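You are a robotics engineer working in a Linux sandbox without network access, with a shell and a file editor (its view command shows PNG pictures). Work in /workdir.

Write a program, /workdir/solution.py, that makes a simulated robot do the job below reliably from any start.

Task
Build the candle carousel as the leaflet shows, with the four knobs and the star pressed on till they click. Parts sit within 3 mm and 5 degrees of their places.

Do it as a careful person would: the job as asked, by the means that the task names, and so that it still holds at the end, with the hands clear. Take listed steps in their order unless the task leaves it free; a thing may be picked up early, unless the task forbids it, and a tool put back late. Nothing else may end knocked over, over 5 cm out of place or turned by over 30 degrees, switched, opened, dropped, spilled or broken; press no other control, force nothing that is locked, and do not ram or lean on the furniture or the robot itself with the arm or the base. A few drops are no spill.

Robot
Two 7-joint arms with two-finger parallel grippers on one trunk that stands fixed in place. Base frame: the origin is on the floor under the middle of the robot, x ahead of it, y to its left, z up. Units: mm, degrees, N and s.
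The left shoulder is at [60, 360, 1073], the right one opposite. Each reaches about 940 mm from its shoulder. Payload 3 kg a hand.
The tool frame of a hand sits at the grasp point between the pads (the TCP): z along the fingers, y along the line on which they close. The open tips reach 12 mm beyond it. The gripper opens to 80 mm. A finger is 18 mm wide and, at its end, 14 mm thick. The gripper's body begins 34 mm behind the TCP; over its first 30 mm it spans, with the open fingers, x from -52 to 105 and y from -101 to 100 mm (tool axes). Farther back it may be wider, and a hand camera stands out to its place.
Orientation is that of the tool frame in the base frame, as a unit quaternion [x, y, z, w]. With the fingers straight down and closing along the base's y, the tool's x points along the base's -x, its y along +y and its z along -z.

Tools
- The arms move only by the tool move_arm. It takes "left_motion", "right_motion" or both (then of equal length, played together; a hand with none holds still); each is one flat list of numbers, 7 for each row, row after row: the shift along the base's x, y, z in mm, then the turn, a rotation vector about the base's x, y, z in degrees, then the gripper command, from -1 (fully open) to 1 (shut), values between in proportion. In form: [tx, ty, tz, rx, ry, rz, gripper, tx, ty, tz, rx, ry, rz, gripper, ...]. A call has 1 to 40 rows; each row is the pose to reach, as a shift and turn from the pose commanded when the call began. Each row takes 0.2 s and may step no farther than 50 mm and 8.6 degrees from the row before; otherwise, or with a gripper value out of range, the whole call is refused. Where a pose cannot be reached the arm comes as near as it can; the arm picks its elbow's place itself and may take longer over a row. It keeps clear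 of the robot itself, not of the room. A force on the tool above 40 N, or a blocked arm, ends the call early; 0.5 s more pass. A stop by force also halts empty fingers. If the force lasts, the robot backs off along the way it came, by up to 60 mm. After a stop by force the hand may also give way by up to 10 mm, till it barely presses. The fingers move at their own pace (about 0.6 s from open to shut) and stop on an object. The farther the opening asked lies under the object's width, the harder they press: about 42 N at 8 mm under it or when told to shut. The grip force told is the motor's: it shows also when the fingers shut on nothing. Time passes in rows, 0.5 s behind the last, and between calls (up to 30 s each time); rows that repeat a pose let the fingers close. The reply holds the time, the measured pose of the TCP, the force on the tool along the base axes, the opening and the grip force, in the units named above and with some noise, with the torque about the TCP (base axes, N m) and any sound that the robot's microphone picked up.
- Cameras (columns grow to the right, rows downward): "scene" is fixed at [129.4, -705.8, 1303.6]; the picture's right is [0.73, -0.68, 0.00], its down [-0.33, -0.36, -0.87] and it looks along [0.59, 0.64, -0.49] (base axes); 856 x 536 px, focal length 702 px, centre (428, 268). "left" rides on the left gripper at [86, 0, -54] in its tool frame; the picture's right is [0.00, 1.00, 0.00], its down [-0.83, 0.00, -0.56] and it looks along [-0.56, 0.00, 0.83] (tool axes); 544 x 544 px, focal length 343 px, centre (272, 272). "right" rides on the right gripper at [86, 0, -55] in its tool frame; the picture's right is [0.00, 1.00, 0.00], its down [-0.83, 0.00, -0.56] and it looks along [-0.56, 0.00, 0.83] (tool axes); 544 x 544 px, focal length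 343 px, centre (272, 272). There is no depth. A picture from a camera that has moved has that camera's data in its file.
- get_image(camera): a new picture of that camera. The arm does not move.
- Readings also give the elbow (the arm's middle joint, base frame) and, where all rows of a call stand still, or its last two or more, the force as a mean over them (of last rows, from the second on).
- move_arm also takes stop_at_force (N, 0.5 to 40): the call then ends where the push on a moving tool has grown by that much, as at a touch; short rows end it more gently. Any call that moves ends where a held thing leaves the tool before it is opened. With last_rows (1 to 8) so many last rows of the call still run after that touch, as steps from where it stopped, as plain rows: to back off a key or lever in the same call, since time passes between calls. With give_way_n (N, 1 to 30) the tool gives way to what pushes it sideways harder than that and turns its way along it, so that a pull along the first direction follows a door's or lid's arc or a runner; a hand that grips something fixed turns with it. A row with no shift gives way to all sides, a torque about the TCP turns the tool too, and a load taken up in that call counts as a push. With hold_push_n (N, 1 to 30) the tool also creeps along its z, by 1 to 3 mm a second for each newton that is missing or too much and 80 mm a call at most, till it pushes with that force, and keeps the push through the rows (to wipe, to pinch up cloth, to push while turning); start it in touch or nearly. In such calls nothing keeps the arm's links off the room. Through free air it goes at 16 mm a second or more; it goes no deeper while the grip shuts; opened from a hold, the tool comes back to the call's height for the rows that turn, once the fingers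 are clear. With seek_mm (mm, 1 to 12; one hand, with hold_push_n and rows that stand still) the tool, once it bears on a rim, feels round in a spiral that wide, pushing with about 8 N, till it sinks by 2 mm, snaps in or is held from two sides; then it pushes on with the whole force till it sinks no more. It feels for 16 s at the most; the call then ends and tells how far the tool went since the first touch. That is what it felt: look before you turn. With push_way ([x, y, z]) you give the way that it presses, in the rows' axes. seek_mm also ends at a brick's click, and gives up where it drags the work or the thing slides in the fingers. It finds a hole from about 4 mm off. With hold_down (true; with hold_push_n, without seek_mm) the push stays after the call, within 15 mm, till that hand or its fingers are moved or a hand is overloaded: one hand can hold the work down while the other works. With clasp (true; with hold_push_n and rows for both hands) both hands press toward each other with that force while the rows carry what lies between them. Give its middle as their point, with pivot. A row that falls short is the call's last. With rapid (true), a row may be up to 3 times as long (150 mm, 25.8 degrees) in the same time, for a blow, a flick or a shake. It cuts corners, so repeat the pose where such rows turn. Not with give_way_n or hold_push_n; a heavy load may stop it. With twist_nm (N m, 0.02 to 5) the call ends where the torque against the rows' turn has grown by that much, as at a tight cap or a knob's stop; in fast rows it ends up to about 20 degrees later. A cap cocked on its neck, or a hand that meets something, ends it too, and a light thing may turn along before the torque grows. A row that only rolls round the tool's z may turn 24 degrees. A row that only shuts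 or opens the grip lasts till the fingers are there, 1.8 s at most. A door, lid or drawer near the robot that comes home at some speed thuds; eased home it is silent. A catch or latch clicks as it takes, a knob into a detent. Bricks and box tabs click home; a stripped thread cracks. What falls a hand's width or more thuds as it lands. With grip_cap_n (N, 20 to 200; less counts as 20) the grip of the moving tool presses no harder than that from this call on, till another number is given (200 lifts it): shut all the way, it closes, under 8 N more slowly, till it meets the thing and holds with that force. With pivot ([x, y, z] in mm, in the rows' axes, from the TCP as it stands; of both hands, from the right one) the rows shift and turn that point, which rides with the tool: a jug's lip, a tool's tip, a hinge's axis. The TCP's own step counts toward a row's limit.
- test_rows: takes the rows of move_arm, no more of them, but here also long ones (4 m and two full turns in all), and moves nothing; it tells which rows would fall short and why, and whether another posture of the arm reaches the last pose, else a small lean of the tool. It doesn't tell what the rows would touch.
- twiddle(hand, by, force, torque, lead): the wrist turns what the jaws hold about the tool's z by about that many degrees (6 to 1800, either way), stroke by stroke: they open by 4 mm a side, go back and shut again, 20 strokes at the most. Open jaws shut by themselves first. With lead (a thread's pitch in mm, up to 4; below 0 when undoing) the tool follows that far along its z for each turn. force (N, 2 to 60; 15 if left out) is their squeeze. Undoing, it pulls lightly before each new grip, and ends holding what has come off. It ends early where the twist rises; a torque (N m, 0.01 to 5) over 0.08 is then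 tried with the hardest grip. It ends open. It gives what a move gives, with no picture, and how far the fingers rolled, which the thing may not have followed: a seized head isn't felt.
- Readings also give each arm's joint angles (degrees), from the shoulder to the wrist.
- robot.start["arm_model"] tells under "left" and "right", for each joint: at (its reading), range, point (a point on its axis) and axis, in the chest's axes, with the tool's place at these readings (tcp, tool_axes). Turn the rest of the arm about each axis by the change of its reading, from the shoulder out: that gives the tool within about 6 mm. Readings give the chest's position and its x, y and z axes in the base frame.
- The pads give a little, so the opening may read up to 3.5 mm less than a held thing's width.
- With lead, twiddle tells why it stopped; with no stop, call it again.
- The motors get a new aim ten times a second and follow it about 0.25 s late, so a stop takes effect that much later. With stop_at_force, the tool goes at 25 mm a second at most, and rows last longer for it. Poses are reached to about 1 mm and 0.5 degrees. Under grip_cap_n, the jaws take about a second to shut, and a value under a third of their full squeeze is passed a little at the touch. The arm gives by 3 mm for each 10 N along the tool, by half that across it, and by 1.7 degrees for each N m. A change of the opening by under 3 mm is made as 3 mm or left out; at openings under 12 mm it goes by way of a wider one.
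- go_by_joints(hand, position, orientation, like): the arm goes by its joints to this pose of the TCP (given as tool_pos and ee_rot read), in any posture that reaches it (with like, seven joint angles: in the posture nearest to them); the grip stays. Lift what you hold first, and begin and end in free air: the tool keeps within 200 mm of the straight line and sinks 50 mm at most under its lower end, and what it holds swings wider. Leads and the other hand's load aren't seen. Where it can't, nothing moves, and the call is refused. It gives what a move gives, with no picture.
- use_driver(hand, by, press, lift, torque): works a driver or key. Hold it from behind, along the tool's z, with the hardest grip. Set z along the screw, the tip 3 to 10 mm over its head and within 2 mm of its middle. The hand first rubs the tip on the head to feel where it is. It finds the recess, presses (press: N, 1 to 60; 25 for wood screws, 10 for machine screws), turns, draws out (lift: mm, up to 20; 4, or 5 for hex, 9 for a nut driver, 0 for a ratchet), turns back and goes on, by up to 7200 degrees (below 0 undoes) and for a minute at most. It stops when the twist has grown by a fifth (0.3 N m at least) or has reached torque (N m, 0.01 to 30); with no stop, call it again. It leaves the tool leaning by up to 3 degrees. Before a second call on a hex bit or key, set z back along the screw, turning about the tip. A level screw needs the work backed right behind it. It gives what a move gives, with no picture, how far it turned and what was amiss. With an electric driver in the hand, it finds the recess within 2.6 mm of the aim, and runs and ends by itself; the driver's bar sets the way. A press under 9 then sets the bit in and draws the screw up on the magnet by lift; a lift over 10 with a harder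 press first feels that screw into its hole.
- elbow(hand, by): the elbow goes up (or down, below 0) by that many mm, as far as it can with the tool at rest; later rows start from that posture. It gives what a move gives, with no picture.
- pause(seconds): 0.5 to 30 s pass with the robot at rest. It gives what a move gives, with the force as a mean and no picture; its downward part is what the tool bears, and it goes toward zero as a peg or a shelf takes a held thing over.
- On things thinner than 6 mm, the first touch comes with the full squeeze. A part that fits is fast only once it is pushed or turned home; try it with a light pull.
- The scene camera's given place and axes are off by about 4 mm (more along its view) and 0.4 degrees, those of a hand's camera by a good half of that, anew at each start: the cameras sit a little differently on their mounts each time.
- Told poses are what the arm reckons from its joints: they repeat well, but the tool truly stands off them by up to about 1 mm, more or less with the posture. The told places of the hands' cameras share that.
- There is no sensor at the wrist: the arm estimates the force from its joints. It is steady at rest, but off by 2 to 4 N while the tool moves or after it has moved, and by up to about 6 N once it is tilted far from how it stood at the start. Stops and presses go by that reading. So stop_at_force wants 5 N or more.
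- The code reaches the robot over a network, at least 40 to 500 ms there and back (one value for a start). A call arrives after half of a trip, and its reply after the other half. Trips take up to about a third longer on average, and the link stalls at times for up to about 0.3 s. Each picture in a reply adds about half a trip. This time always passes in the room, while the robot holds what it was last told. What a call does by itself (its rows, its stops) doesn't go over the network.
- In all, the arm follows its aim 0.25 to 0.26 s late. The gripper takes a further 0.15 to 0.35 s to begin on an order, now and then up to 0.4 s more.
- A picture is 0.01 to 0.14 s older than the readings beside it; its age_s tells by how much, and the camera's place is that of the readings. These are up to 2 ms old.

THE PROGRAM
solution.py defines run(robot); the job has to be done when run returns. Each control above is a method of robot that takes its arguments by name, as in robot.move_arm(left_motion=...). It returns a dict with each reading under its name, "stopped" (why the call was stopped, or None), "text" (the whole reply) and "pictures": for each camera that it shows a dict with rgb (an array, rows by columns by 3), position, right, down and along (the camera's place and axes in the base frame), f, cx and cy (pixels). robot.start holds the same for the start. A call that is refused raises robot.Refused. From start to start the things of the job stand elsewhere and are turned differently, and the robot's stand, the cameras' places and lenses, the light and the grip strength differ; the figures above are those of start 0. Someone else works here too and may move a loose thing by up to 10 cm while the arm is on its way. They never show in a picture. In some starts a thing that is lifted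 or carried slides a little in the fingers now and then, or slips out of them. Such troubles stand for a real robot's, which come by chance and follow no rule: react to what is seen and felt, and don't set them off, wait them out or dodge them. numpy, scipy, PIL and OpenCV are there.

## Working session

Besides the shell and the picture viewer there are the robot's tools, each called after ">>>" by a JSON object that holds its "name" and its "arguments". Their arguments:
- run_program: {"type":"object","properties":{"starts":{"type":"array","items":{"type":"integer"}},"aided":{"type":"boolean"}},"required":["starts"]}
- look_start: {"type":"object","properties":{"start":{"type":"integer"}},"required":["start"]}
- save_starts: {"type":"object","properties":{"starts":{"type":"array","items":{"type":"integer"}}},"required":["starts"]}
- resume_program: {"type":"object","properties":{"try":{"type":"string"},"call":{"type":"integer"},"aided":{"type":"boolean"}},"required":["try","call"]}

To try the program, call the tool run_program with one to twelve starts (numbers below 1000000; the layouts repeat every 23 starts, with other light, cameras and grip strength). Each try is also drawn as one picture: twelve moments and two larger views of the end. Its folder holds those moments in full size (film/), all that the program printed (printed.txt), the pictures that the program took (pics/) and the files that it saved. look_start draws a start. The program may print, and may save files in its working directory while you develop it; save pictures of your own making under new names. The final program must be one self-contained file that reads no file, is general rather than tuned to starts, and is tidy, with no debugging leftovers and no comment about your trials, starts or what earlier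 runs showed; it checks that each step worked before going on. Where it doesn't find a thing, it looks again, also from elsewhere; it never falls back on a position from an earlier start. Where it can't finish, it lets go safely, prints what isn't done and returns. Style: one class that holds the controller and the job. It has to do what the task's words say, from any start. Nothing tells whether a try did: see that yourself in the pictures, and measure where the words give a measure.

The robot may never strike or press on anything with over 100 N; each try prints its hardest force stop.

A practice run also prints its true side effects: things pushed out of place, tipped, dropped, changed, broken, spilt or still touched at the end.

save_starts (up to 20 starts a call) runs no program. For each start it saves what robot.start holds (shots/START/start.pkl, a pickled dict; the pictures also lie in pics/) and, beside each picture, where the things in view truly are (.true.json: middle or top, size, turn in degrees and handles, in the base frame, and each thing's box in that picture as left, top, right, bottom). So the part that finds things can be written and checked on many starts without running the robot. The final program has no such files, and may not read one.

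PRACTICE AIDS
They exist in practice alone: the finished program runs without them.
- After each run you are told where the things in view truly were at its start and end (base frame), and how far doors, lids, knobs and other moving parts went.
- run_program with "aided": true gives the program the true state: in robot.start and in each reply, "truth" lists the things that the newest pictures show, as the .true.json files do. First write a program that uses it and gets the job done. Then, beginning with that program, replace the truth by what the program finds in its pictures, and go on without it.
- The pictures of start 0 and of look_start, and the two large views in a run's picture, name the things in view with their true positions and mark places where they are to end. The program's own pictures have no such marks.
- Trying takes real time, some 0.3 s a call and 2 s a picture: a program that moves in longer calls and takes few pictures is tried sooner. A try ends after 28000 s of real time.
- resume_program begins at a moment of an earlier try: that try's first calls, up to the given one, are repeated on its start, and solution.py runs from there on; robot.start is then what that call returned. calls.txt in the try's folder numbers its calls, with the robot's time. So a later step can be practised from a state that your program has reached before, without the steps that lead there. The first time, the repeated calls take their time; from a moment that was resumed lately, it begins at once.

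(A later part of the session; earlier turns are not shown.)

```bash
cd /workdir && cat src/a_head.py src/b_shapes.py src/c_parts.py
```

```text
"""Builds the candle carousel in the order of its leaflet.

Parts are found by colour in the hand cameras' pictures and measured by fitting their outlines.
Grasps and ways are chosen for clearance against a model of everything on the table.
Lengths are in mm, angles in degrees, and a pose is a 4 x 4 matrix.
"""
from functools import lru_cache
from itertools import product
from types import SimpleNamespace as Record

import cv2
import numpy as np
from scipy import ndimage
from scipy.spatial.transform import Rotation

UP = np.array([0.0, 0.0, 1.0])


# ---------------------------------------------------------------- poses

def pose(place=(0, 0, 0), turn=(0, 0, 0)):
    """A pose from a place and a rotation vector (or rotation matrix)."""
    out = np.eye(4)
    out[:3, 3] = place
    out[:3, :3] = turn if np.ndim(turn) == 2 else cv2.Rodrigues(np.radians(np.array(turn, float)))[0]
    return out


def inverse(a):
    return pose(-a[:3, 3] @ a[:3, :3], a[:3, :3].T)


def apply(a, points):
    return np.asarray(points, float) @ a[:3, :3].T + a[:3, 3]


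def shifted(a, by):
    return pose(a[:3, 3] + by, a[:3, :3])


def turn_of(matrix):
    return Rotation.from_matrix(matrix[:3, :3]).as_rotvec(degrees=True)


def unit(v):
    return v / np.maximum(np.linalg.norm(v, axis=-1, keepdims=True), 1e-9)


def length(v):
    return float(np.linalg.norm(v))


def angle(a, b):
    return float(np.degrees(np.arccos(np.clip(unit(a) @ unit(b), -1, 1))))


def heading(v):
    return float(np.degrees(np.arctan2(v[1], v[0])))


def toward(azimuth):
    return np.array([np.cos(np.radians(azimuth)), np.sin(np.radians(azimuth)), 0.0])


def wrap(degrees):
    return (degrees + 180) % 360 - 180


def swing(a, b):
    """The shortest rotation (as a vector) that takes direction a to b."""
    axis = np.cross(a, b)
    return unit(axis if length(axis) > 1e-6 else np.cross(a, [0.6, 0.8, 0.0])) * angle(a, b)


def standing(place, yaw=0.0):
    return pose(place, (0, 0, yaw))


# ---------------------------------------------------------------- shapes

CELL, RIM = 0.25, 12.0


def distance_table(outline):
    """Signed distances to a polygon on a grid, and the grid's corner."""
    corner = outline.min(0) - RIM
    size = np.ceil((outline.max(0) + RIM - corner) / CELL).astype(int) + 1
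    inside = np.zeros(size[::-1], np.uint8)
    cv2.fillPoly(inside, [np.round((outline - corner) / CELL * 16).astype(np.int32)], 1, shift=4)
    table = cv2.distanceTransform(1 - inside, cv2.DIST_L2, 5) - cv2.distanceTransform(inside, cv2.DIST_L2, 5)
    return (table + 1) * CELL, corner


def along(a, b, step):
    count = max(int(round(length(b - a) / step)), 1)
    return a + np.outer((np.arange(count) + 0.5) / count, b - a)


def edge_rows(points, tangent, side_a, side_b, span):
    """Edge samples: point, tangent, the normals of the two faces that meet there, length stood for."""
    columns = [np.broadcast_to(c, points.shape) for c in (points, tangent, side_a, side_b)]
    return np.column_stack(columns + [np.full(len(points), span)])


def lathe(profile, colour, at=(0, 0, 0), step=1.5):
    """A turned piece; profile lists (radius, height) from the bottom outward and up."""
    profile = np.array(profile, float)
    sides = unit(np.diff(profile, axis=0))
    normals = sides[:, ::-1] * [1, -1]

    def ring(radius, height, angles):
        return np.column_stack([radius * np.cos(angles), radius * np.sin(angles), np.full(len(angles), height)])

    rows, skin = [], []
    for i, (a, b) in enumerate(zip(profile, profile[1:])):
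        count = int(np.clip(2 * np.pi * max(a[0], b[0]) / step, 32, 240))
        angles, half = np.arange(count) * 2 * np.pi / count, np.pi / count
        if abs(sides[i, 1]) > 0.05:
            for point in along(a, b, step):
                rows.append(edge_rows(ring(*point, angles), ring(*sides[i], angles), ring(*normals[i], angles - half),
                                      ring(*normals[i], angles + half), min(length(b - a), step)))
        if i and normals[i - 1] @ sides[i] < 0:
            rows.append(edge_rows(ring(*a, angles), ring(1, 0, angles + np.pi / 2), ring(*normals[i - 1], angles),
                                  ring(*normals[i], angles), a[0] * 2 * half))
        spacing = 4.0 if profile[:, 0].max() < 30 else 7.0
        for point in along(a, b, spacing) if length(b - a) < 2 else np.vstack([along(a, b, spacing), b]):
            count = max(int(2 * np.pi * point[0] / spacing), 5)
            skin.append(ring(*point, np.arange(count) * 2 * np.pi / count))
    whole = np.vstack([profile, profile[::-1] * [-1, 1]]) if profile[0, 0] == 0 else profile
    return make_piece(rows, skin, whole, None, colour, pose(at))


def plate(outline, low, high, colour, frame=None, step=1.5):
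    """A flat piece; outline runs anticlockwise in its frame's x and y, low and high bound its z."""
    outline = np.array(outline, float)
    corners = np.column_stack([outline, np.zeros(len(outline))])
    sides = unit(np.roll(corners, -1, 0) - corners)
    normals = np.cross(sides, UP)
    rows, skin = [], []
    for i, (a, b) in enumerate(zip(corners, np.roll(corners, -1, 0))):
        for height, face in ((low, -UP), (high, UP)):
            points = along(a, b, step) + height * UP
            rows.append(edge_rows(points, sides[i], normals[i], face, length(b - a) / len(points)))
            skin.append(along(a, b, 5.0) + height * UP)
        if normals[i - 1] @ sides[i] < 0:
            rows.append(edge_rows(along(a + low * UP, a + high * UP, step), UP, normals[i - 1], normals[i], step))
    grid = np.mgrid[tuple(slice(a, b, 7.0) for a, b in zip(outline.min(0), outline.max(0)))].reshape(2, -1).T
    skin += [[[*p, high]] for p in grid if cv2.pointPolygonTest(outline.astype(np.float32), tuple(p), False) > 0]
    return make_piece(rows, skin, outline, (low, high), colour, np.eye(4) if frame is None else frame)


def make_piece(rows, skin, outline, bounds, colour, frame):
    table, corner = distance_table(outline)
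    return moved(Record(rows=np.vstack(rows), skin=np.vstack(skin), table=table, corner=corner, bounds=bounds,
                        colour=colour, into=np.eye(4)), frame)


def moved(piece, frame):
    rows = piece.rows.copy()
    rows[:, :12] = (rows[:, :12].reshape(-1, 3) @ frame[:3, :3].T).reshape(-1, 12)
    rows[:, :3] += frame[:3, 3]
    return Record(**dict(vars(piece), rows=rows, skin=apply(frame, piece.skin), into=piece.into @ inverse(frame)))


def make_shape(*pieces):
    """Joins pieces, leaving out flush seams and whatever lies inside another piece."""
    shape = Record(pieces=pieces)
    rows = np.vstack([np.column_stack([p.rows, np.full(len(p.rows), COLOURS.index(p.colour))]) for p in pieces])
    beyond = np.sort([distance(shape, rows[:, :3] + 0.8 * rows[:, k:k + 3]) for k in (6, 9)], axis=0)
    seam = (abs(beyond[0]) < 0.3) & (beyond[1] > 0.3)
    rows = rows[(distance(shape, rows[:, :3]) > -0.4) & ~seam]
    skin = np.vstack([p.skin for p in pieces])
    shape.skin = skin[distance(shape, skin) > -0.4]
    shape.point, shape.tangent, shape.side_a, shape.side_b = rows[:, :12].reshape(-1, 4, 3).transpose(1, 0, 2).copy()
    shape.span, shape.colour = rows[:, 12], rows[:, 13].astype(int)
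    shape.sharp = (shape.side_a * shape.side_b).sum(1) < 0.85
    shape.middle = (skin.min(0) + skin.max(0)) / 2
    shape.radius = np.linalg.norm(skin - shape.middle, axis=1).max() + 1
    return shape


def distance(shape, points):
    """Signed distance from points in the shape's frame to its surface."""
    best = np.full(len(points), 1e3)
    for piece in shape.pieces:
        local = apply(piece.into, points)
        flat = local[:, :2] if piece.bounds else np.column_stack([np.hypot(local[:, 0], local[:, 1]), local[:, 2]])
        cells = (flat - piece.corner) / CELL
        kept = np.clip(np.round(cells), 0, np.array(piece.table.shape[::-1]) - 1).astype(int)
        beyond = np.hypot(*(cells - kept).T) * CELL
        here = piece.table[kept[:, 1], kept[:, 0]] + np.where(beyond > CELL, 0.7 * beyond, 0)
        if piece.bounds:
            here = np.maximum(here, np.maximum(piece.bounds[0] - local[:, 2], local[:, 2] - piece.bounds[1]))
        best = np.minimum(best, here)
    return best


def hidden(shape, points, eye, margin):
    """Which points the shape hides from the eye (all in the shape's frame)."""
    way = unit(eye - points)
    nearest = ((shape.middle - points) * way).sum(1)
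    room = shape.radius ** 2 - ((shape.middle - points) ** 2).sum(1) + nearest ** 2
    half = np.sqrt(np.maximum(room, 0))
    gone, end = np.maximum(nearest - half, 0.8), np.minimum(nearest + half, np.linalg.norm(eye - points, axis=1))
    out = np.zeros(len(points), bool)
    live = np.flatnonzero(gone < end)
    for count in range(30):
        if not len(live):
            break
        gap = distance(shape, points[live] + gone[live, None] * way[live])
        out[live[gap < margin]] = True
        gone[live] += np.maximum(gap, 1.0 + 0.15 * count)
        live = live[(gap >= margin) & (gone[live] < end[live])]
    return out


def arc(centre, radius, first, last, count):
    angles = np.radians(np.linspace(first, last, count))
    return [(centre[0] + radius * np.cos(a), centre[1] + radius * np.sin(a)) for a in angles]


def tube(inner, outer, low, high, colour, at=(0, 0, 0)):
    return lathe([(inner, low), (outer, low), (outer, high), (inner, high)] + [(inner, low)] * (inner > 0), colour, at)


# ---------------------------------------------------------------- the parts and the hand

TABLE, MAT = 740.0, 8.0

# Middle and half width of each colour in saturation, hue and brightness.
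TONES = {
    "any": ((0, 0, 0), (99, 99, 99)),
    "red": ((1.00, -0.80, 4.0), (0.60, 0.52, 9.0)),
    "green": ((-0.03, 0.72, 4.0), (0.32, 0.45, 9.0)),
    "white": ((0.06, 0.06, 5.3), (0.22, 0.16, 0.7)),
    "steel": ((0.10, 0.06, 4.5), (0.32, 0.20, 9.0)),
    "dark": ((0.07, 0.05, 3.5), (0.40, 0.30, 1.1)),
    "wood": ((0.56, 0.21, 4.5), (0.15, 0.14, 9.0)),
    "brass": ((1.55, 0.73, 4.5), (0.88, 0.45, 9.0)),
    "brown": ((0.55, -0.05, 4.0), (0.28, 0.15, 9.0)),
    "blue": ((-0.34, 0.08, 4.0), (0.20, 0.18, 9.0)),
    "table": ((0.76, 0.25, 4.5), (0.20, 0.15, 9.0)),
}
COLOURS = list(TONES)

PILLAR_RING, CANDLE_RING, PEG_RING = 70.7, 82.0, 33.0


def base_shape():
    disc = lathe([(0, 0), (101, 0), (101, 16), (99, 18), (0, 18)], "brown")
    bush = [(0, 18), (11.75, 18), (11.75, 36), (4.8, 36), (3.3, 34.5), (3.3, 19), (0, 19)]
    socket = [(0, 18), (12, 18), (12, 33.5), (5.8, 33.5), (4.3, 32), (4.3, 18.5), (0, 18.5)]
    cup = [(0, 18), (16, 18), (16, 20), (10.3, 20), (10.3, 34.5), (8.3, 34.5), (7.3, 33.5), (7.3, 20), (0, 20)]
    return make_shape(disc, lathe(bush, "brass"),
                      *[lathe(socket, "red", PILLAR_RING * toward(45 + 90 * k)) for k in range(4)],
                      *[lathe(cup, "brass", CANDLE_RING * toward(90 * k)) for k in range(4)])


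def spindle_shape():
    shaft = [(0, 0), (2, 0), (3, 1), (3, 16), (4, 16), (4, 131), (2.7, 132), (2.7, 164.5), (1.5, 166), (0, 166)]
    return make_shape(tube(0, 11, 16, 22, "brass"), lathe(shaft, "steel"))


def turntable_shape():
    peg = [(0, 6), (3, 6), (3, 16), (2, 17), (0, 17)]
    return make_shape(lathe([(4.5, 1.5), (6, 0), (48, 0), (48, 6), (4.5, 6)], "white"), tube(4.5, 10, 6, 26, "wood"),
                      *[lathe(peg, "wood", PEG_RING * toward(120 * k)) for k in range(3)])


def tree_shape():
    trunk = [(0, 11), (3.4, 11), (3.4, 1.2), (4.6, 0), (8.8, 0), (8.8, 13), (0, 13)]
    crown = [(0, 13), (12.5, 13), (12.5, 23), (7, 25.5), (10, 25.5), (10, 33), (3.75, 37), (7.4, 37), (0.4, 54), (0, 54)]
    return make_shape(lathe(crown, "green"), lathe(trunk, "brown"))


def candle_shape():
    return make_shape(lathe([(0, 0), (6, 0), (7, 1), (7, 53.5), (3, 60), (0, 60)], "red"))


def pillar_shape():
    return make_shape(lathe([(0, 0), (3, 0), (4, 1), (4, 14), (9, 14), (9, 24), (6, 27.25), (8.5, 31), (6, 34.5),
                             (9, 50), (8.25, 66), (6, 82), (8.5, 86), (6, 90), (9, 93), (9, 109), (4, 109), (4, 127),
                             (3, 128), (0, 128)], "wood"))


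def brace_shape():
    arm = [(10, -7.5), (64, -7.5), (64, 7.5), (10, 7.5)]
    return make_shape(tube(4.8, 14, 0, 16, "red"),
                      *[tube(4.4, 11.5, 0, 8, "red", PILLAR_RING * toward(90 * k)) for k in range(4)],
                      *[plate(arm, 0, 8, "red", standing((0, 0, 0), 90 * k)) for k in range(4)])


def knob_shape():
    dome = [(9.6 * np.cos(a), 10.3 + 10.6 * np.sin(a)) for a in np.radians(np.arange(0, 90, 15))]
    return make_shape(lathe([(0, 9), (4.3, 9), (4.3, 1.2), (5.4, 0), (9.6, 0), *dome, (0, 20.9)], "wood"))


def fan_shape():
    blade = [(10, -3), (79.7, -16.2), (82.5, -13.5), (82.5, 13.5), (79.7, 16.2), (10, 3)]
    return make_shape(tube(2.8, 11.5, 0, 22, "wood"),
                      *[plate(blade, -1, 1, "wood", standing((0, 0, 12.2), 36 * k) @ pose(turn=(20, 0, 0)))
                        for k in range(10)])


def star_shape():
    """Its middle is that of the plate, about which it looks nearly the same in five turns."""
    points = [(6.6 if k % 2 else 15.7) * toward(90 + 36 * k)[:2] for k in range(10)]
    shape = make_shape(lathe([(0, 9), (2.9, 9), (2.9, 1.2), (4.1, 0), (7.3, 0), (7.8, 0.5), (7.8, 13), (0, 18)], "brass"),
                       plate(points, -1.6, 1.6, "brass", pose((0, 0, 24), (90, 0, 0))))
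    shape.middle, shape.radius = 24 * UP, 26.0
    return shape


def grip(at, width, dip, turns=24, azimuths=(0,)):
    """A way to hold a part: the point between the pads, the width there, how far below it the fingers reach,
    in how many like places round the part it is found, and the ways in which the fingers may point there."""
    return Record(at=np.array(at, float), width=width, dips=np.atleast_1d(dip), turns=turns, azimuths=azimuths)


def lying_grip(height, width, dip, turns=24):
    return grip((0, 0, height), width, dip, turns, (90, 270))


def part(shape, host, seats, entry, upright, lying=None, tilts=(0,), period=0, lean=2.0, topples=None, holder=None,
         yaws=24, clicks=False):
    """A kind of part.

    host: the kind that it goes on. seats: its places on the base (for trees, on the turntable).
    entry: how far it goes down from where it meets the host. upright, lying: its grips. tilts: how it may rest.
    period: the turn after which it looks the same (0 if round). lean: how far it may lean when upright.
    topples: the lean up to which it rights itself (None if it cannot stand). holder: the cup that it comes in.
    yaws: in how many turns it may sit in its seat."""
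    return Record(shape=shape, host=host, seats=seats, entry=entry, upright=upright, lying=lying, tilts=tilts,
                  period=period, lean=lean, topples=topples, holder=holder, yaws=yaws, clicks=clicks)


def ring_of(count, radius, height, first=0.0):
    return [pose(radius * toward(first + 360 * k / count) + height * UP) for k in range(count)]


def holder_shape(radius, height, bore):
    return make_shape(tube(bore, radius, -2, height - 2, "table"))


PARTS = {
    "base": part(base_shape(), None, [np.eye(4)], 0, grip((0, 0, 29), 23.5, 8, 4, (0, 22, 45, 67)), period=90, lean=0.02),
    "spindle": part(spindle_shape(), "base", ring_of(1, 0, 20), 16, grip((0, 0, 145), 5.4, 10), lying_grip(115, 8, 3),
                    (0, 93), holder=holder_shape(10, 16, 3.5)),
    "turntable": part(turntable_shape(), "spindle", ring_of(1, 0, 42), 144,
                      grip((PEG_RING, 0, 12), 6, 4.5, 3, (150, 165, 180, 195, 210)), period=120, lean=8, topples=0),
    "tree": part(tree_shape(), "turntable", ring_of(3, PEG_RING, 6), 11, grip((0, 0, 18), 25, 4),
                 lying_grip(17, 25, (10, 7, 3.5)), (0, 92), topples=8),
    "candle": part(candle_shape(), "base", ring_of(4, CANDLE_RING, 21), 14, grip((0, 0, 44), 14, 9),
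                   lying_grip(42, 14, 5.5), (0, 90), topples=0, holder=holder_shape(14, 14, 7.5)),
    "pillar": part(pillar_shape(), "base", ring_of(4, PILLAR_RING, 20, 45), 14, grip((0, 0, 101), 18, 8),
                   lying_grip(101, 18, 7), (0, 90), holder=holder_shape(11, 16, 4.5)),
    "brace": part(brace_shape(), "pillar", [standing((0, 0, 129), 45)], 60, grip((42, 0, 4), 15, (6, 2.5), 4, (0, 180)),
                  period=90, lean=6, topples=0, yaws=4),
    "knob": part(knob_shape(), "brace", ring_of(4, PILLAR_RING, 137, 45), 11, grip((0, 0, 6), 19, 4.3),
                 lying_grip(8.5, 19, (7.8, 5)), (0, 28, 90, 152, 180), topples=16, clicks=True),
    "fan": part(fan_shape(), "spindle", ring_of(1, 0, 152), 34, grip((0, 0, 19), 23, 2.5, 10, (0, 18)),
                period=36, lean=6, topples=0),
    "star": part(star_shape(), "fan", ring_of(1, 0, 175), 11, grip((0, 0, 25), 4, 8, 2),
                 lying_grip(9, 18.8, (7.5, 6), 1), (0, 101), period=180, topples=16, clicks=True),
}

DOWN = pose(turn=(0, 180, 0))
CAMERA = pose((85.7, 0, -54), (0, -34.24, 0)) @ pose(turn=(0, 0, 90))


def pad_edges(opening):
    """The straight edges of both finger pads that the hand's camera sees, in the tool frame."""
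    rows = []
    for side in (1, -1):
        for a, b, out in (((8.7, 9, 10.0), (8.7, 3, 10.0), UP), ((10.16, 9.3, -5), (10.16, 9.3, 7), (0, side, 0)),
                          ((6, 7.98, -6.46), (-7, 7.98, -6.46), (0, side, 0)),
                          ((-8.7, 9.5, -5.33), (-8.7, 3, -5.33), (-1, 0, 0))):
            a, b = (np.add(end, (0, opening / 2, 0)) * (1, side, 1) for end in (a, b))
            eye, out = unit(CAMERA[:3, 3] - a), 0.1 * np.array(out)
            rows.append(edge_rows(along(a, b, 0.7), unit(b - a), out + eye, out - eye, 0.7))
    rows = np.vstack(rows)
    return Record(pieces=(), point=rows[:, :3], tangent=rows[:, 3:6], side_a=rows[:, 6:9], side_b=rows[:, 9:12],
                  span=rows[:, 12], colour=np.full(len(rows), COLOURS.index("dark")), sharp=np.ones(len(rows), bool))


@lru_cache(None)
def fingers(opening):
    """Both fingers in the tool frame."""
    pad, shank = [(0, -7), (15, -7), (14, 12), (0, 12)], [(7, -7), (17, -40), (29, -40), (15, -7)]
    frame = pose(turn=[[0, 0, 1], [1, 0, 0], [0, 1, 0]])
    return make_shape(*[plate(np.add(outline, (opening / 2, 0))[::side] * (side, 1), -10.5, 10.5, "any", frame)
                        for side in (1, -1) for outline in (pad, shank)])
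```

```bash
cd /workdir && cat src/d_vision.py src/e_search.py
```

```text
# ---------------------------------------------------------------- pictures

def project(view, points):
    local = apply(view.into, points)
    return view.centre + view.f * local[..., :2] / np.maximum(local[..., 2:], 1.0)


def rays(view, pixels):
    flat = (np.asarray(pixels, float) - view.centre) / view.f
    return unit(np.concatenate([flat, np.ones(flat.shape[:-1] + (1,))], -1) @ view.pose[:3, :3].T)


def on_level(view, pixels, height):
    way = rays(view, pixels)
    return view.pose[:3, 3] + way * (height - view.pose[2, 3]) / np.minimum(way[..., 2:], -1e-3)


def sample(image, pixels):
    grid = pixels.reshape(-1, 2).astype(np.float32)
    padded = np.pad(grid, ((0, -len(grid) % 512), (0, 0))).reshape(-1, 512, 2)
    values = cv2.remap(image, padded, None, cv2.INTER_LINEAR, borderMode=cv2.BORDER_REPLICATE)
    return values.reshape((-1,) + image.shape[2:])[:len(grid)].reshape(pixels.shape[:-1] + image.shape[2:])


def in_frame(view, pixels, margin=3):
    return ((pixels > margin) & (pixels < np.array(view.rgb.shape[1::-1]) - 1 - margin)).all(-1)


def tones(rgb):
    """Saturation, hue and brightness, on a scale that the exposure does not change."""
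    red, green, blue = cv2.split(np.log(cv2.GaussianBlur(rgb.astype(np.float32), (0, 0), 1.0) + 6))
    return red - blue, 2 * green - red - blue, (red + green + blue) / 3


def colour_balance(views):
    """A camera's colour cast and gain, from the table and the mats in its views."""
    ground = np.mgrid[600:880:4, -480:540:4, TABLE:TABLE + 1].reshape(3, -1).T
    seen = np.vstack([sample(cv2.merge(tones(view.rgb)[:2]), pixels[sample(view.free, pixels) * in_frame(view, pixels) > 0])
                      for view in views for pixels in [project(view, ground)]])
    table, mat = (np.median(seen[abs(seen[:, 0] - np.percentile(seen[:, 0], p)) < 0.1], axis=0) for p in (80, 8))
    for _ in range(4):
        table, mat = (np.median(seen[np.abs(seen - middle).max(1) < 0.15], axis=0) for middle in (table, mat))
    return Record(table=table, gain=1.05 / np.clip(table[0] - mat[0], 0.8, 1.35))


def add_colours(view, balance):
    """Gives the view a map for each colour: how well each pixel matches it, from 0 to 1."""
    saturation, hue, brightness = tones(view.rgb)
    seen = (0.73 + (saturation - float(balance.table[0])) * float(balance.gain),
            0.25 + (hue - float(balance.table[1])) * float(balance.gain), brightness)
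    view.colours = np.array([1 / (1 + sum(((s - m) / w) ** 2 for s, m, w in zip(seen, *tone)) ** 2)
                             for tone in TONES.values()], np.float32)


def told_pose(picture):
    left, _, right = np.linalg.svd(np.column_stack([picture["right"], picture["down"], picture["along"]]))
    return pose(picture["position"], left @ right)


def make_view(picture, camera, tool, opening):
    """A hand camera's picture with the poses of camera and tool."""
    red, green, blue = cv2.split(np.log(cv2.GaussianBlur(picture["rgb"].astype(np.float32), (0, 0), 0.7) + 25))
    view = Record(rgb=picture["rgb"], pose=camera, into=inverse(camera), tool=tool, f=picture["f"], colours=None,
                  centre=np.array([picture["cx"], picture["cy"]]) - 0.5, free=np.ones(red.shape, np.float32),
                  contrast=cv2.merge([(red + green + blue) / 3, 1.6 * (red - green), 1.6 * (green - blue)]),
                  blockers=[(fingers(round(opening)), tool)])
    for finger in view.blockers[0][0].pieces:
        corners = np.round(project(view, apply(tool, finger.skin))).astype(np.int32)
        cv2.fillConvexPoly(view.free, cv2.convexHull(corners), 0)
    return view


def visible_edges(shape, where, view, others=(), most=260):
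    """The shape's edge samples that the view should show: index, and whether each is on the outline."""
    eye = apply(inverse(where), view.pose[:3, 3])
    sight = eye - shape.point
    front_a, front_b = (shape.side_a * sight).sum(1) > 0, (shape.side_b * sight).sum(1) > 0
    outline = front_a != front_b
    index = np.flatnonzero(outline | (front_a & front_b & shape.sharp))
    index = index[in_frame(view, project(view, apply(where, shape.point[index])))]
    share = max(len(index) / (2 * most), 1)
    index = index[(np.arange(len(index)) * 0.618034 % 1) * share < 1]
    if shape.pieces:
        index = index[~hidden(shape, shape.point[index], eye, -0.3)]
    for other, place in list(others) + view.blockers:
        into = inverse(place)
        index = index[~hidden(other, apply(into @ where, shape.point[index]), apply(into, view.pose[:3, 3]), 0.3)]
    return Record(index=index, outline=outline[index], share=share)


def match_edges(shape, where, view, edges, reach, pivot):
    """Looks across each edge sample for the picture's edge: its offset in pixels, the trust in it, the
    offset's change with a shift and turn of the shape, and the length of edge (pixels) that the sample stands for."""
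    index, turn = edges.index, where[:3, :3]
    points = apply(where, shape.point[index])
    sight = points - view.pose[:3, 3]
    outward = (shape.side_a[index] + shape.side_b[index]) @ turn.T
    tangent = shape.tangent[index] @ turn.T
    across = np.cross(tangent, sight)
    across *= np.where((across * outward).sum(1) < 0, -1, 1)[:, None]
    across = np.where(shape.sharp[index, None], across, np.cross(sight, np.cross(outward, sight)))
    across = across @ view.pose[:3, :3]
    across /= np.maximum(np.hypot(across[:, 0], across[:, 1]), 1e-9)[:, None]
    normal, depth = across[:, :2], sight @ view.pose[:3, 2]
    pull = across @ view.pose[:3, :3].T * (view.f / depth)[:, None]
    slope = np.column_stack([pull, np.radians(np.cross(points - pivot, pull))])

    steps = np.arange(-np.ceil(2.2 * reach) - 1.5, np.ceil(2.2 * reach) + 1.6, 0.5 if reach < 3 else 1.0)
    spots = project(view, points)[:, None] + steps[:, None] * normal[:, None]
    side = normal[:, None, ::-1] * [0.7, -0.7]
    seen = sample(view.contrast, spots + side) + sample(view.contrast, spots - side)
    strength = np.linalg.norm(seen[:, 2:] - seen[:, :-2], axis=2) / (4 * (steps[1] - steps[0]))
    before, here, after = strength[:, :-2], strength[:, 1:-1], strength[:, 2:]
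    offset = steps[2:-2] + (steps[1] - steps[0]) * np.clip(
        0.5 * (before - after) / np.minimum(before - 2 * here + after, -1e-6), -0.5, 0.5)
    weight = ((here >= before) & (here > after)) * here ** 2 / (here ** 2 + 0.045 ** 2)
    if view.colours is not None:
        inner = np.clip(np.round(spots[:, 2:-2] - 2 * normal[:, None]).astype(int), 0,
                        np.array(view.rgb.shape[1::-1]) - 1)
        weight *= 0.15 + 0.85 * view.colours[shape.colour[index, None], inner[..., 1], inner[..., 0]]
    weight *= np.exp(-0.5 * (offset / reach) ** 2)
    keen = weight ** 2 * np.sqrt(here)
    offset = (keen * offset).sum(1) / (keen.sum(1) + 1e-12)
    extent = shape.span[index] * view.f / depth * np.linalg.norm(np.cross(tangent, unit(sight)), axis=1)
    return offset, weight.max(1), slope, extent * edges.share * np.where(edges.outline, 1.0, 0.6)


def fit(shape, start, views, slack, others=(), reaches=(5, 3, 1.8, 1.0), pivot=None, axes=None, prior=None):
    """Fits the shape's edges to the views. slack: how far it may shift along and turn about the given axes.
    Gives the pose, the share of its edges that were found, a score, and the doubt left in the six figures."""
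    prior = start if prior is None else prior
    pivot = shape.middle if pivot is None else np.array(pivot, float)
    frame = np.kron(np.eye(2), np.eye(3) if axes is None else axes)
    stiff = np.zeros((7, 7))
    stiff[:6, :6], stiff[6, 6] = frame @ np.diag(1 / np.square(np.array(slack, float))) @ frame.T, 1 / 0.25 ** 2
    where, bleed, normal = start, 0.0, stiff
    found = total = 0.0
    for stage, reach in enumerate(reaches):
        if stage != len(reaches) - 1 or not stage:
            edges = [visible_edges(shape, where, view, others) for view in views]
        for _ in range(3):
            centre = apply(where, pivot)
            away = np.r_[centre - apply(prior, pivot), turn_of(where[:3, :3] @ prior[:3, :3].T), bleed]
            normal, pull, found, total = stiff.copy(), -stiff @ away, 0.0, 0.0
            for view, seen in zip(views, edges):
                if len(seen.index):
                    offset, trust, slope, extent = match_edges(shape, where, view, seen, reach, centre)
                    slope = np.column_stack([slope, seen.outline])
                    weight = trust * extent / (8 * (0.2 + 0.25 * reach) ** 2)
                    normal += slope.T @ (slope * weight[:, None])
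                    pull += slope.T @ (weight * (offset - bleed * seen.outline))
                    found, total = found + trust @ extent, total + extent.sum()
            step = np.linalg.solve(normal, pull)
            where = pose(centre + step[:3], step[3:6]) @ pose(-centre) @ where
            bleed += step[6]
    doubt = np.sqrt(np.diag(frame.T @ np.linalg.inv(normal)[:6, :6] @ frame))
    return Record(pose=where, share=found / max(total, 30.0), score=found - 0.3 * total, seen=total, doubt=doubt)


def camera_mount(pictures):
    """Where a hand's camera truly sits in the tool frame, from how it sees the open finger pads."""
    views, pads = [make_view(picture, CAMERA, np.eye(4), 80) for picture in pictures], pad_edges(80)
    shifts = np.mgrid[-8:8.1:0.8, -8:8.1:0.8, -8:8.1:0.8].reshape(3, -1).T
    outward, score = 0.6 * unit(pads.side_a + pads.side_b)[::4], 0
    for view in views:
        view.blockers = []
        outside, inside = (sample(view.contrast[..., 0], project(view, pads.point[::4] + shifts[:, None] + side))
                           for side in (outward, -outward))
        score += np.clip(outside - inside, -0.2, 0.4).sum(1)
    result = fit(pads, pose(shifts[score.argmax()]), views, (3, 3, 3, 0.15, 0.15, 0.15), reaches=(3, 1.5, 1.0),
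                 pivot=CAMERA[:3, 3], prior=np.eye(4))
    return pose(turn=(0, -0.25, 0)) @ inverse(result.pose) @ CAMERA


# ---------------------------------------------------------------- finding things

VOXEL = 3.0
SEARCH_BOX = np.array([[500, -600, TABLE - 1], [960, 680, TABLE + 20]])


def unexplained(view, known, colour):
    """The view's pixels that show neither the fingers nor this colour on any of the known (shape, pose) pairs."""
    free = view.free.copy()
    for shape, where in known:
        for piece in shape.pieces:
            points = apply(where, piece.skin if piece.colour == colour else np.zeros((0, 3)))
            for pixel, depth in zip(project(view, points), apply(view.into, points)[:, 2]):
                if depth > 30 and abs(pixel).max() < 2000:
                    cv2.circle(free, (int(pixel[0]), int(pixel[1])), int(view.f / depth * 4.8) + 1, 0, -1)
    return free


def colour_volume(views, known, colour, low, size, step=VOXEL):
    """For each cell of a box (indexed z, y, x), how well the views agree that it has the colour."""
    total = np.zeros((*size[::-1], 2), np.float32)
    for view in views:
        mask = unexplained(view, known, colour)
        image = cv2.merge([view.colours[COLOURS.index(colour)] * mask, mask])
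        lens = np.array([[view.f, 0, view.centre[0]], [0, view.f, view.centre[1]], [0, 0, 1]]) @ view.into[:3]
        for k, level in enumerate(total):
            warp = lens @ [[step, 0, low[0]], [0, step, low[1]], [0, 0, low[2] + k * step], [0, 0, 1]]
            level += cv2.warpPerspective(image, warp, level.shape[1::-1], flags=cv2.INTER_LINEAR | cv2.WARP_INVERSE_MAP)
    return total[..., 0] / np.maximum(total[..., 1], 1.5)


def resting(shape, tilt):
    """The shape tipped over by tilt, with its middle over the origin and its lowest point on it."""
    tipped = pose(turn=(tilt, 0, 0)) @ pose(-shape.middle * [0, 0, 1])
    return shifted(tipped, -apply(tipped, shape.skin)[:, 2].min() * UP)


@lru_cache(None)
def probes(kind, tilt):
    """For each colour of a resting part: points that should have it, and points beside them that should not."""
    shape = PARTS[kind].shape
    where = resting(shape, tilt)
    skin = apply(where, shape.skin)
    grid = np.mgrid[tuple(slice(a, b, 2.0) for a, b in zip(skin.min(0) - (9, 9, -2), skin.max(0) + (9, 9, 0)))]
    grid, out = np.moveaxis(grid, 0, -1), {}
    for colour in dict.fromkeys(piece.colour for piece in shape.pieces):
        pieces = Record(pieces=[piece for piece in shape.pieces if piece.colour == colour])
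        gap = distance(pieces, apply(inverse(where), grid.reshape(-1, 3))).reshape(grid.shape[:3])
        inside, beside = grid[gap < -0.8], grid[(gap < 8) & (gap.min(2, keepdims=True) > 3.5)]
        out[colour] = [points[np.random.default_rng(0).choice(len(points), 60 if shape.radius > 40 else 30)]
                       for points in (inside, beside)]
    return out


def rests(kind, tilts, step):
    """The ways in which a part may rest: tilt and yaw, in steps that move its ends by about step mm."""
    this = PARTS[kind]
    for tilt in tilts:
        period = 360 if tilt % 180 else this.period
        count = max(int(np.radians(period) * min(this.shape.radius, 60) / step), 1)
        yield from ((tilt, yaw) for yaw in np.arange(count) * period / count)


def search(kind, tilts, views, known, low, high, most):
    """Likely poses of a part whose foot lies in a box, by its colours alone: (score, pose), the best first."""
    shape = PARTS[kind].shape
    edge = int(shape.radius / VOXEL) + 5
    low = np.array(low, float) - VOXEL * np.array([edge, edge, 0])
    levels = int((high[2] - low[2]) / VOXEL) + 1
    size = np.r_[((high[:2] - low[:2]) / VOXEL).astype(int) + edge, levels + int(np.ptp(shape.skin[:, 2]) / VOXEL) + 4]
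    volumes = {colour: colour_volume(views, known, colour, low, size).ravel() for colour in probes(kind, 0)}
    strides = np.array([1, size[0], size[0] * size[1]])
    everywhere = np.mgrid[edge:size[0] - edge, edge:size[1] - edge, :levels].reshape(3, -1).T @ strides
    main = next(iter(volumes))
    stained = np.flatnonzero(volumes[main] > 0.4)
    allowed = np.zeros(size.prod(), bool)
    allowed[everywhere] = True
    found = []
    for tilt, yaw in rests(kind, tilts, 8.0):
        turn = standing((0, 0, 0), yaw)
        offsets = {colour: [np.round(apply(turn, points) / VOXEL).astype(int) @ strides for points in pair]
                   for colour, pair in probes(kind, tilt).items()}
        cells = np.unique(np.concatenate([stained - offset for offset in offsets[main][0][:3]]))
        cells = cells[allowed[np.clip(cells, 0, len(allowed) - 1)]]
        cells = cells[volumes[main][cells[:, None] + offsets[main][0][:10]].mean(1) > 0.35]
        score = np.mean([volumes[colour][cells[:, None] + inside].mean(1) - volumes[colour][cells[:, None] + beside].mean(1)
                         for colour, (inside, beside) in offsets.items()], axis=0)
        places = low + VOXEL * np.column_stack(np.unravel_index(cells, size[::-1])[::-1])
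        found += [(score[i], standing(places[i], yaw) @ resting(shape, tilt)) for i in peaks(score, places, most)]
    middles = np.array([apply(where, shape.middle) for _, where in found]).reshape(-1, 3)
    return [found[i] for i in peaks(np.array([score for score, _ in found]), middles, most)]


def peaks(score, places, most):
    """The indices of the best scores, none of them close to a better one."""
    score, out = score.copy(), []
    while len(out) < most and len(score) and score.max() > 0.08:
        out.append(score.argmax())
        score[np.hypot(*(places - places[out[-1]])[:, :2].T) < 14] = 0
    return out


def measure(kind, start, views, others, shift=6.0, reaches=(5, 3, 1.8, 1.0)):
    """Fits a resting part from a pose near its own."""
    this, upright = PARTS[kind], abs(start[2, 2]) > 0.9
    lean = this.lean if upright else 12.0
    spin = 15.0 if this.period else 0.01
    return fit(this.shape, start, views, (shift, shift, shift, lean, lean, spin), others, reaches, axes=start[:3, :3])


def unrest(shape, where, floor):
    """From 0 to 1: how far a pose is from resting on the floor, neither sunk into it nor floating."""
    points = apply(where, shape.skin)
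    under = np.array([floor[cells(points + 4 * toward(azimuth))] for azimuth in range(0, 360, 90)])
    miss = max((under.min(0) - points[:, 2]).max(), (points[:, 2] - under.max(0)).min() - 1)
    return float(np.clip((miss - 2) / 4, 0, 1))


def settle(kind, tilts, near, views, others, floor):
    """Tries every way in which a part may rest about where a pose is, and keeps the one that fits best."""
    shape, tries = PARTS[kind].shape, []
    middle = apply(near, shape.middle)
    foot = np.r_[middle[:2], apply(near, shape.skin)[:, 2].min()]
    scale = max(max(view.f / length(view.pose[:3, 3] - middle) for view in views), 1.3)

    def merit(result):
        return result.score - 0.2 * result.seen * unrest(shape, result.pose, floor)

    for start in [near] + [standing(foot, yaw) @ resting(shape, tilt) for tilt, yaw in rests(kind, tilts, 10.0)]:
        tries.append(measure(kind, start, views, others, reaches=(2.8 * scale, 1.3 * scale)))
    best = sorted(tries, key=merit)[-5:]
    return max((measure(kind, result.pose, views, others, reaches=(3, 1.8, 1.0)) for result in best), key=merit)


def overlaps(shape, where, others):
    """Whether a shape lies in one of the others, or is one of them."""
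    for other, place in others:
        gap = distance(other, apply(inverse(place) @ where, shape.skin))
        if (gap < 1.5).mean() > 0.4 or (distance(shape, apply(inverse(where) @ place, other.skin)) < -2.5).sum() > 2:
            return True
        if (gap < -3).mean() > 0.03:
            return True
    return False


def best_views(views, point, most):
    """The nearest of the views that have the point in their picture."""
    pixels = [project(view, point) for view in views]
    views = [view for view, pixel in zip(views, pixels) if in_frame(view, pixel, 10) and sample(view.free, pixel) > 0.5]
    return sorted(views, key=lambda view: length(view.pose[:3, 3] - point))[:most]


def beside(others, point, reach=150.0):
    return [(shape, where) for shape, where in others if length(apply(where, shape.middle) - point) < shape.radius + reach]


def on_table(ground, point):
    """Whether a point is over the table and in front of the leaflet."""
    return cv2.dilate(ground.table.astype(np.uint8), disc(5))[cells(point)] and ground.floor[cells(point)] <= TABLE + 2 * MAT


def find(kind, tilts, views, known, ground, count):
    """Parts of a kind that rest on the table and are none of the known (shape, pose) pairs, the surest first."""
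    shape, fitted, found = PARTS[kind].shape, [], []
    for colour_score, where in search(kind, tilts, views, known, *SEARCH_BOX, 2 * count + 4):
        middle = apply(where, shape.middle)
        sure = [(shape, result.pose) for result in fitted if result.trust > 1.2]
        near, others = best_views(views, middle, 4), beside(list(known) + sure, middle)
        if len(sure) == count or not near or not on_table(ground, middle) or overlaps(shape, where, others):
            continue
        if len(tilts) > 1 or kind == "turntable":
            result = settle(kind, tilts, where, near, others, ground.floor)
        else:
            result = measure(kind, where, near, others)
        result.trust = result.share + colour_score - 0.2 * unrest(shape, result.pose, ground.floor)
        if result.share > 0.22 and result.trust > 0.6 and not overlaps(shape, result.pose, others):
            fitted.append(result)
    for result in sorted(fitted, key=lambda result: -result.trust):
        if not overlaps(shape, result.pose, [(shape, other.pose) for other in found]):
            found.append(result)
    return found
```

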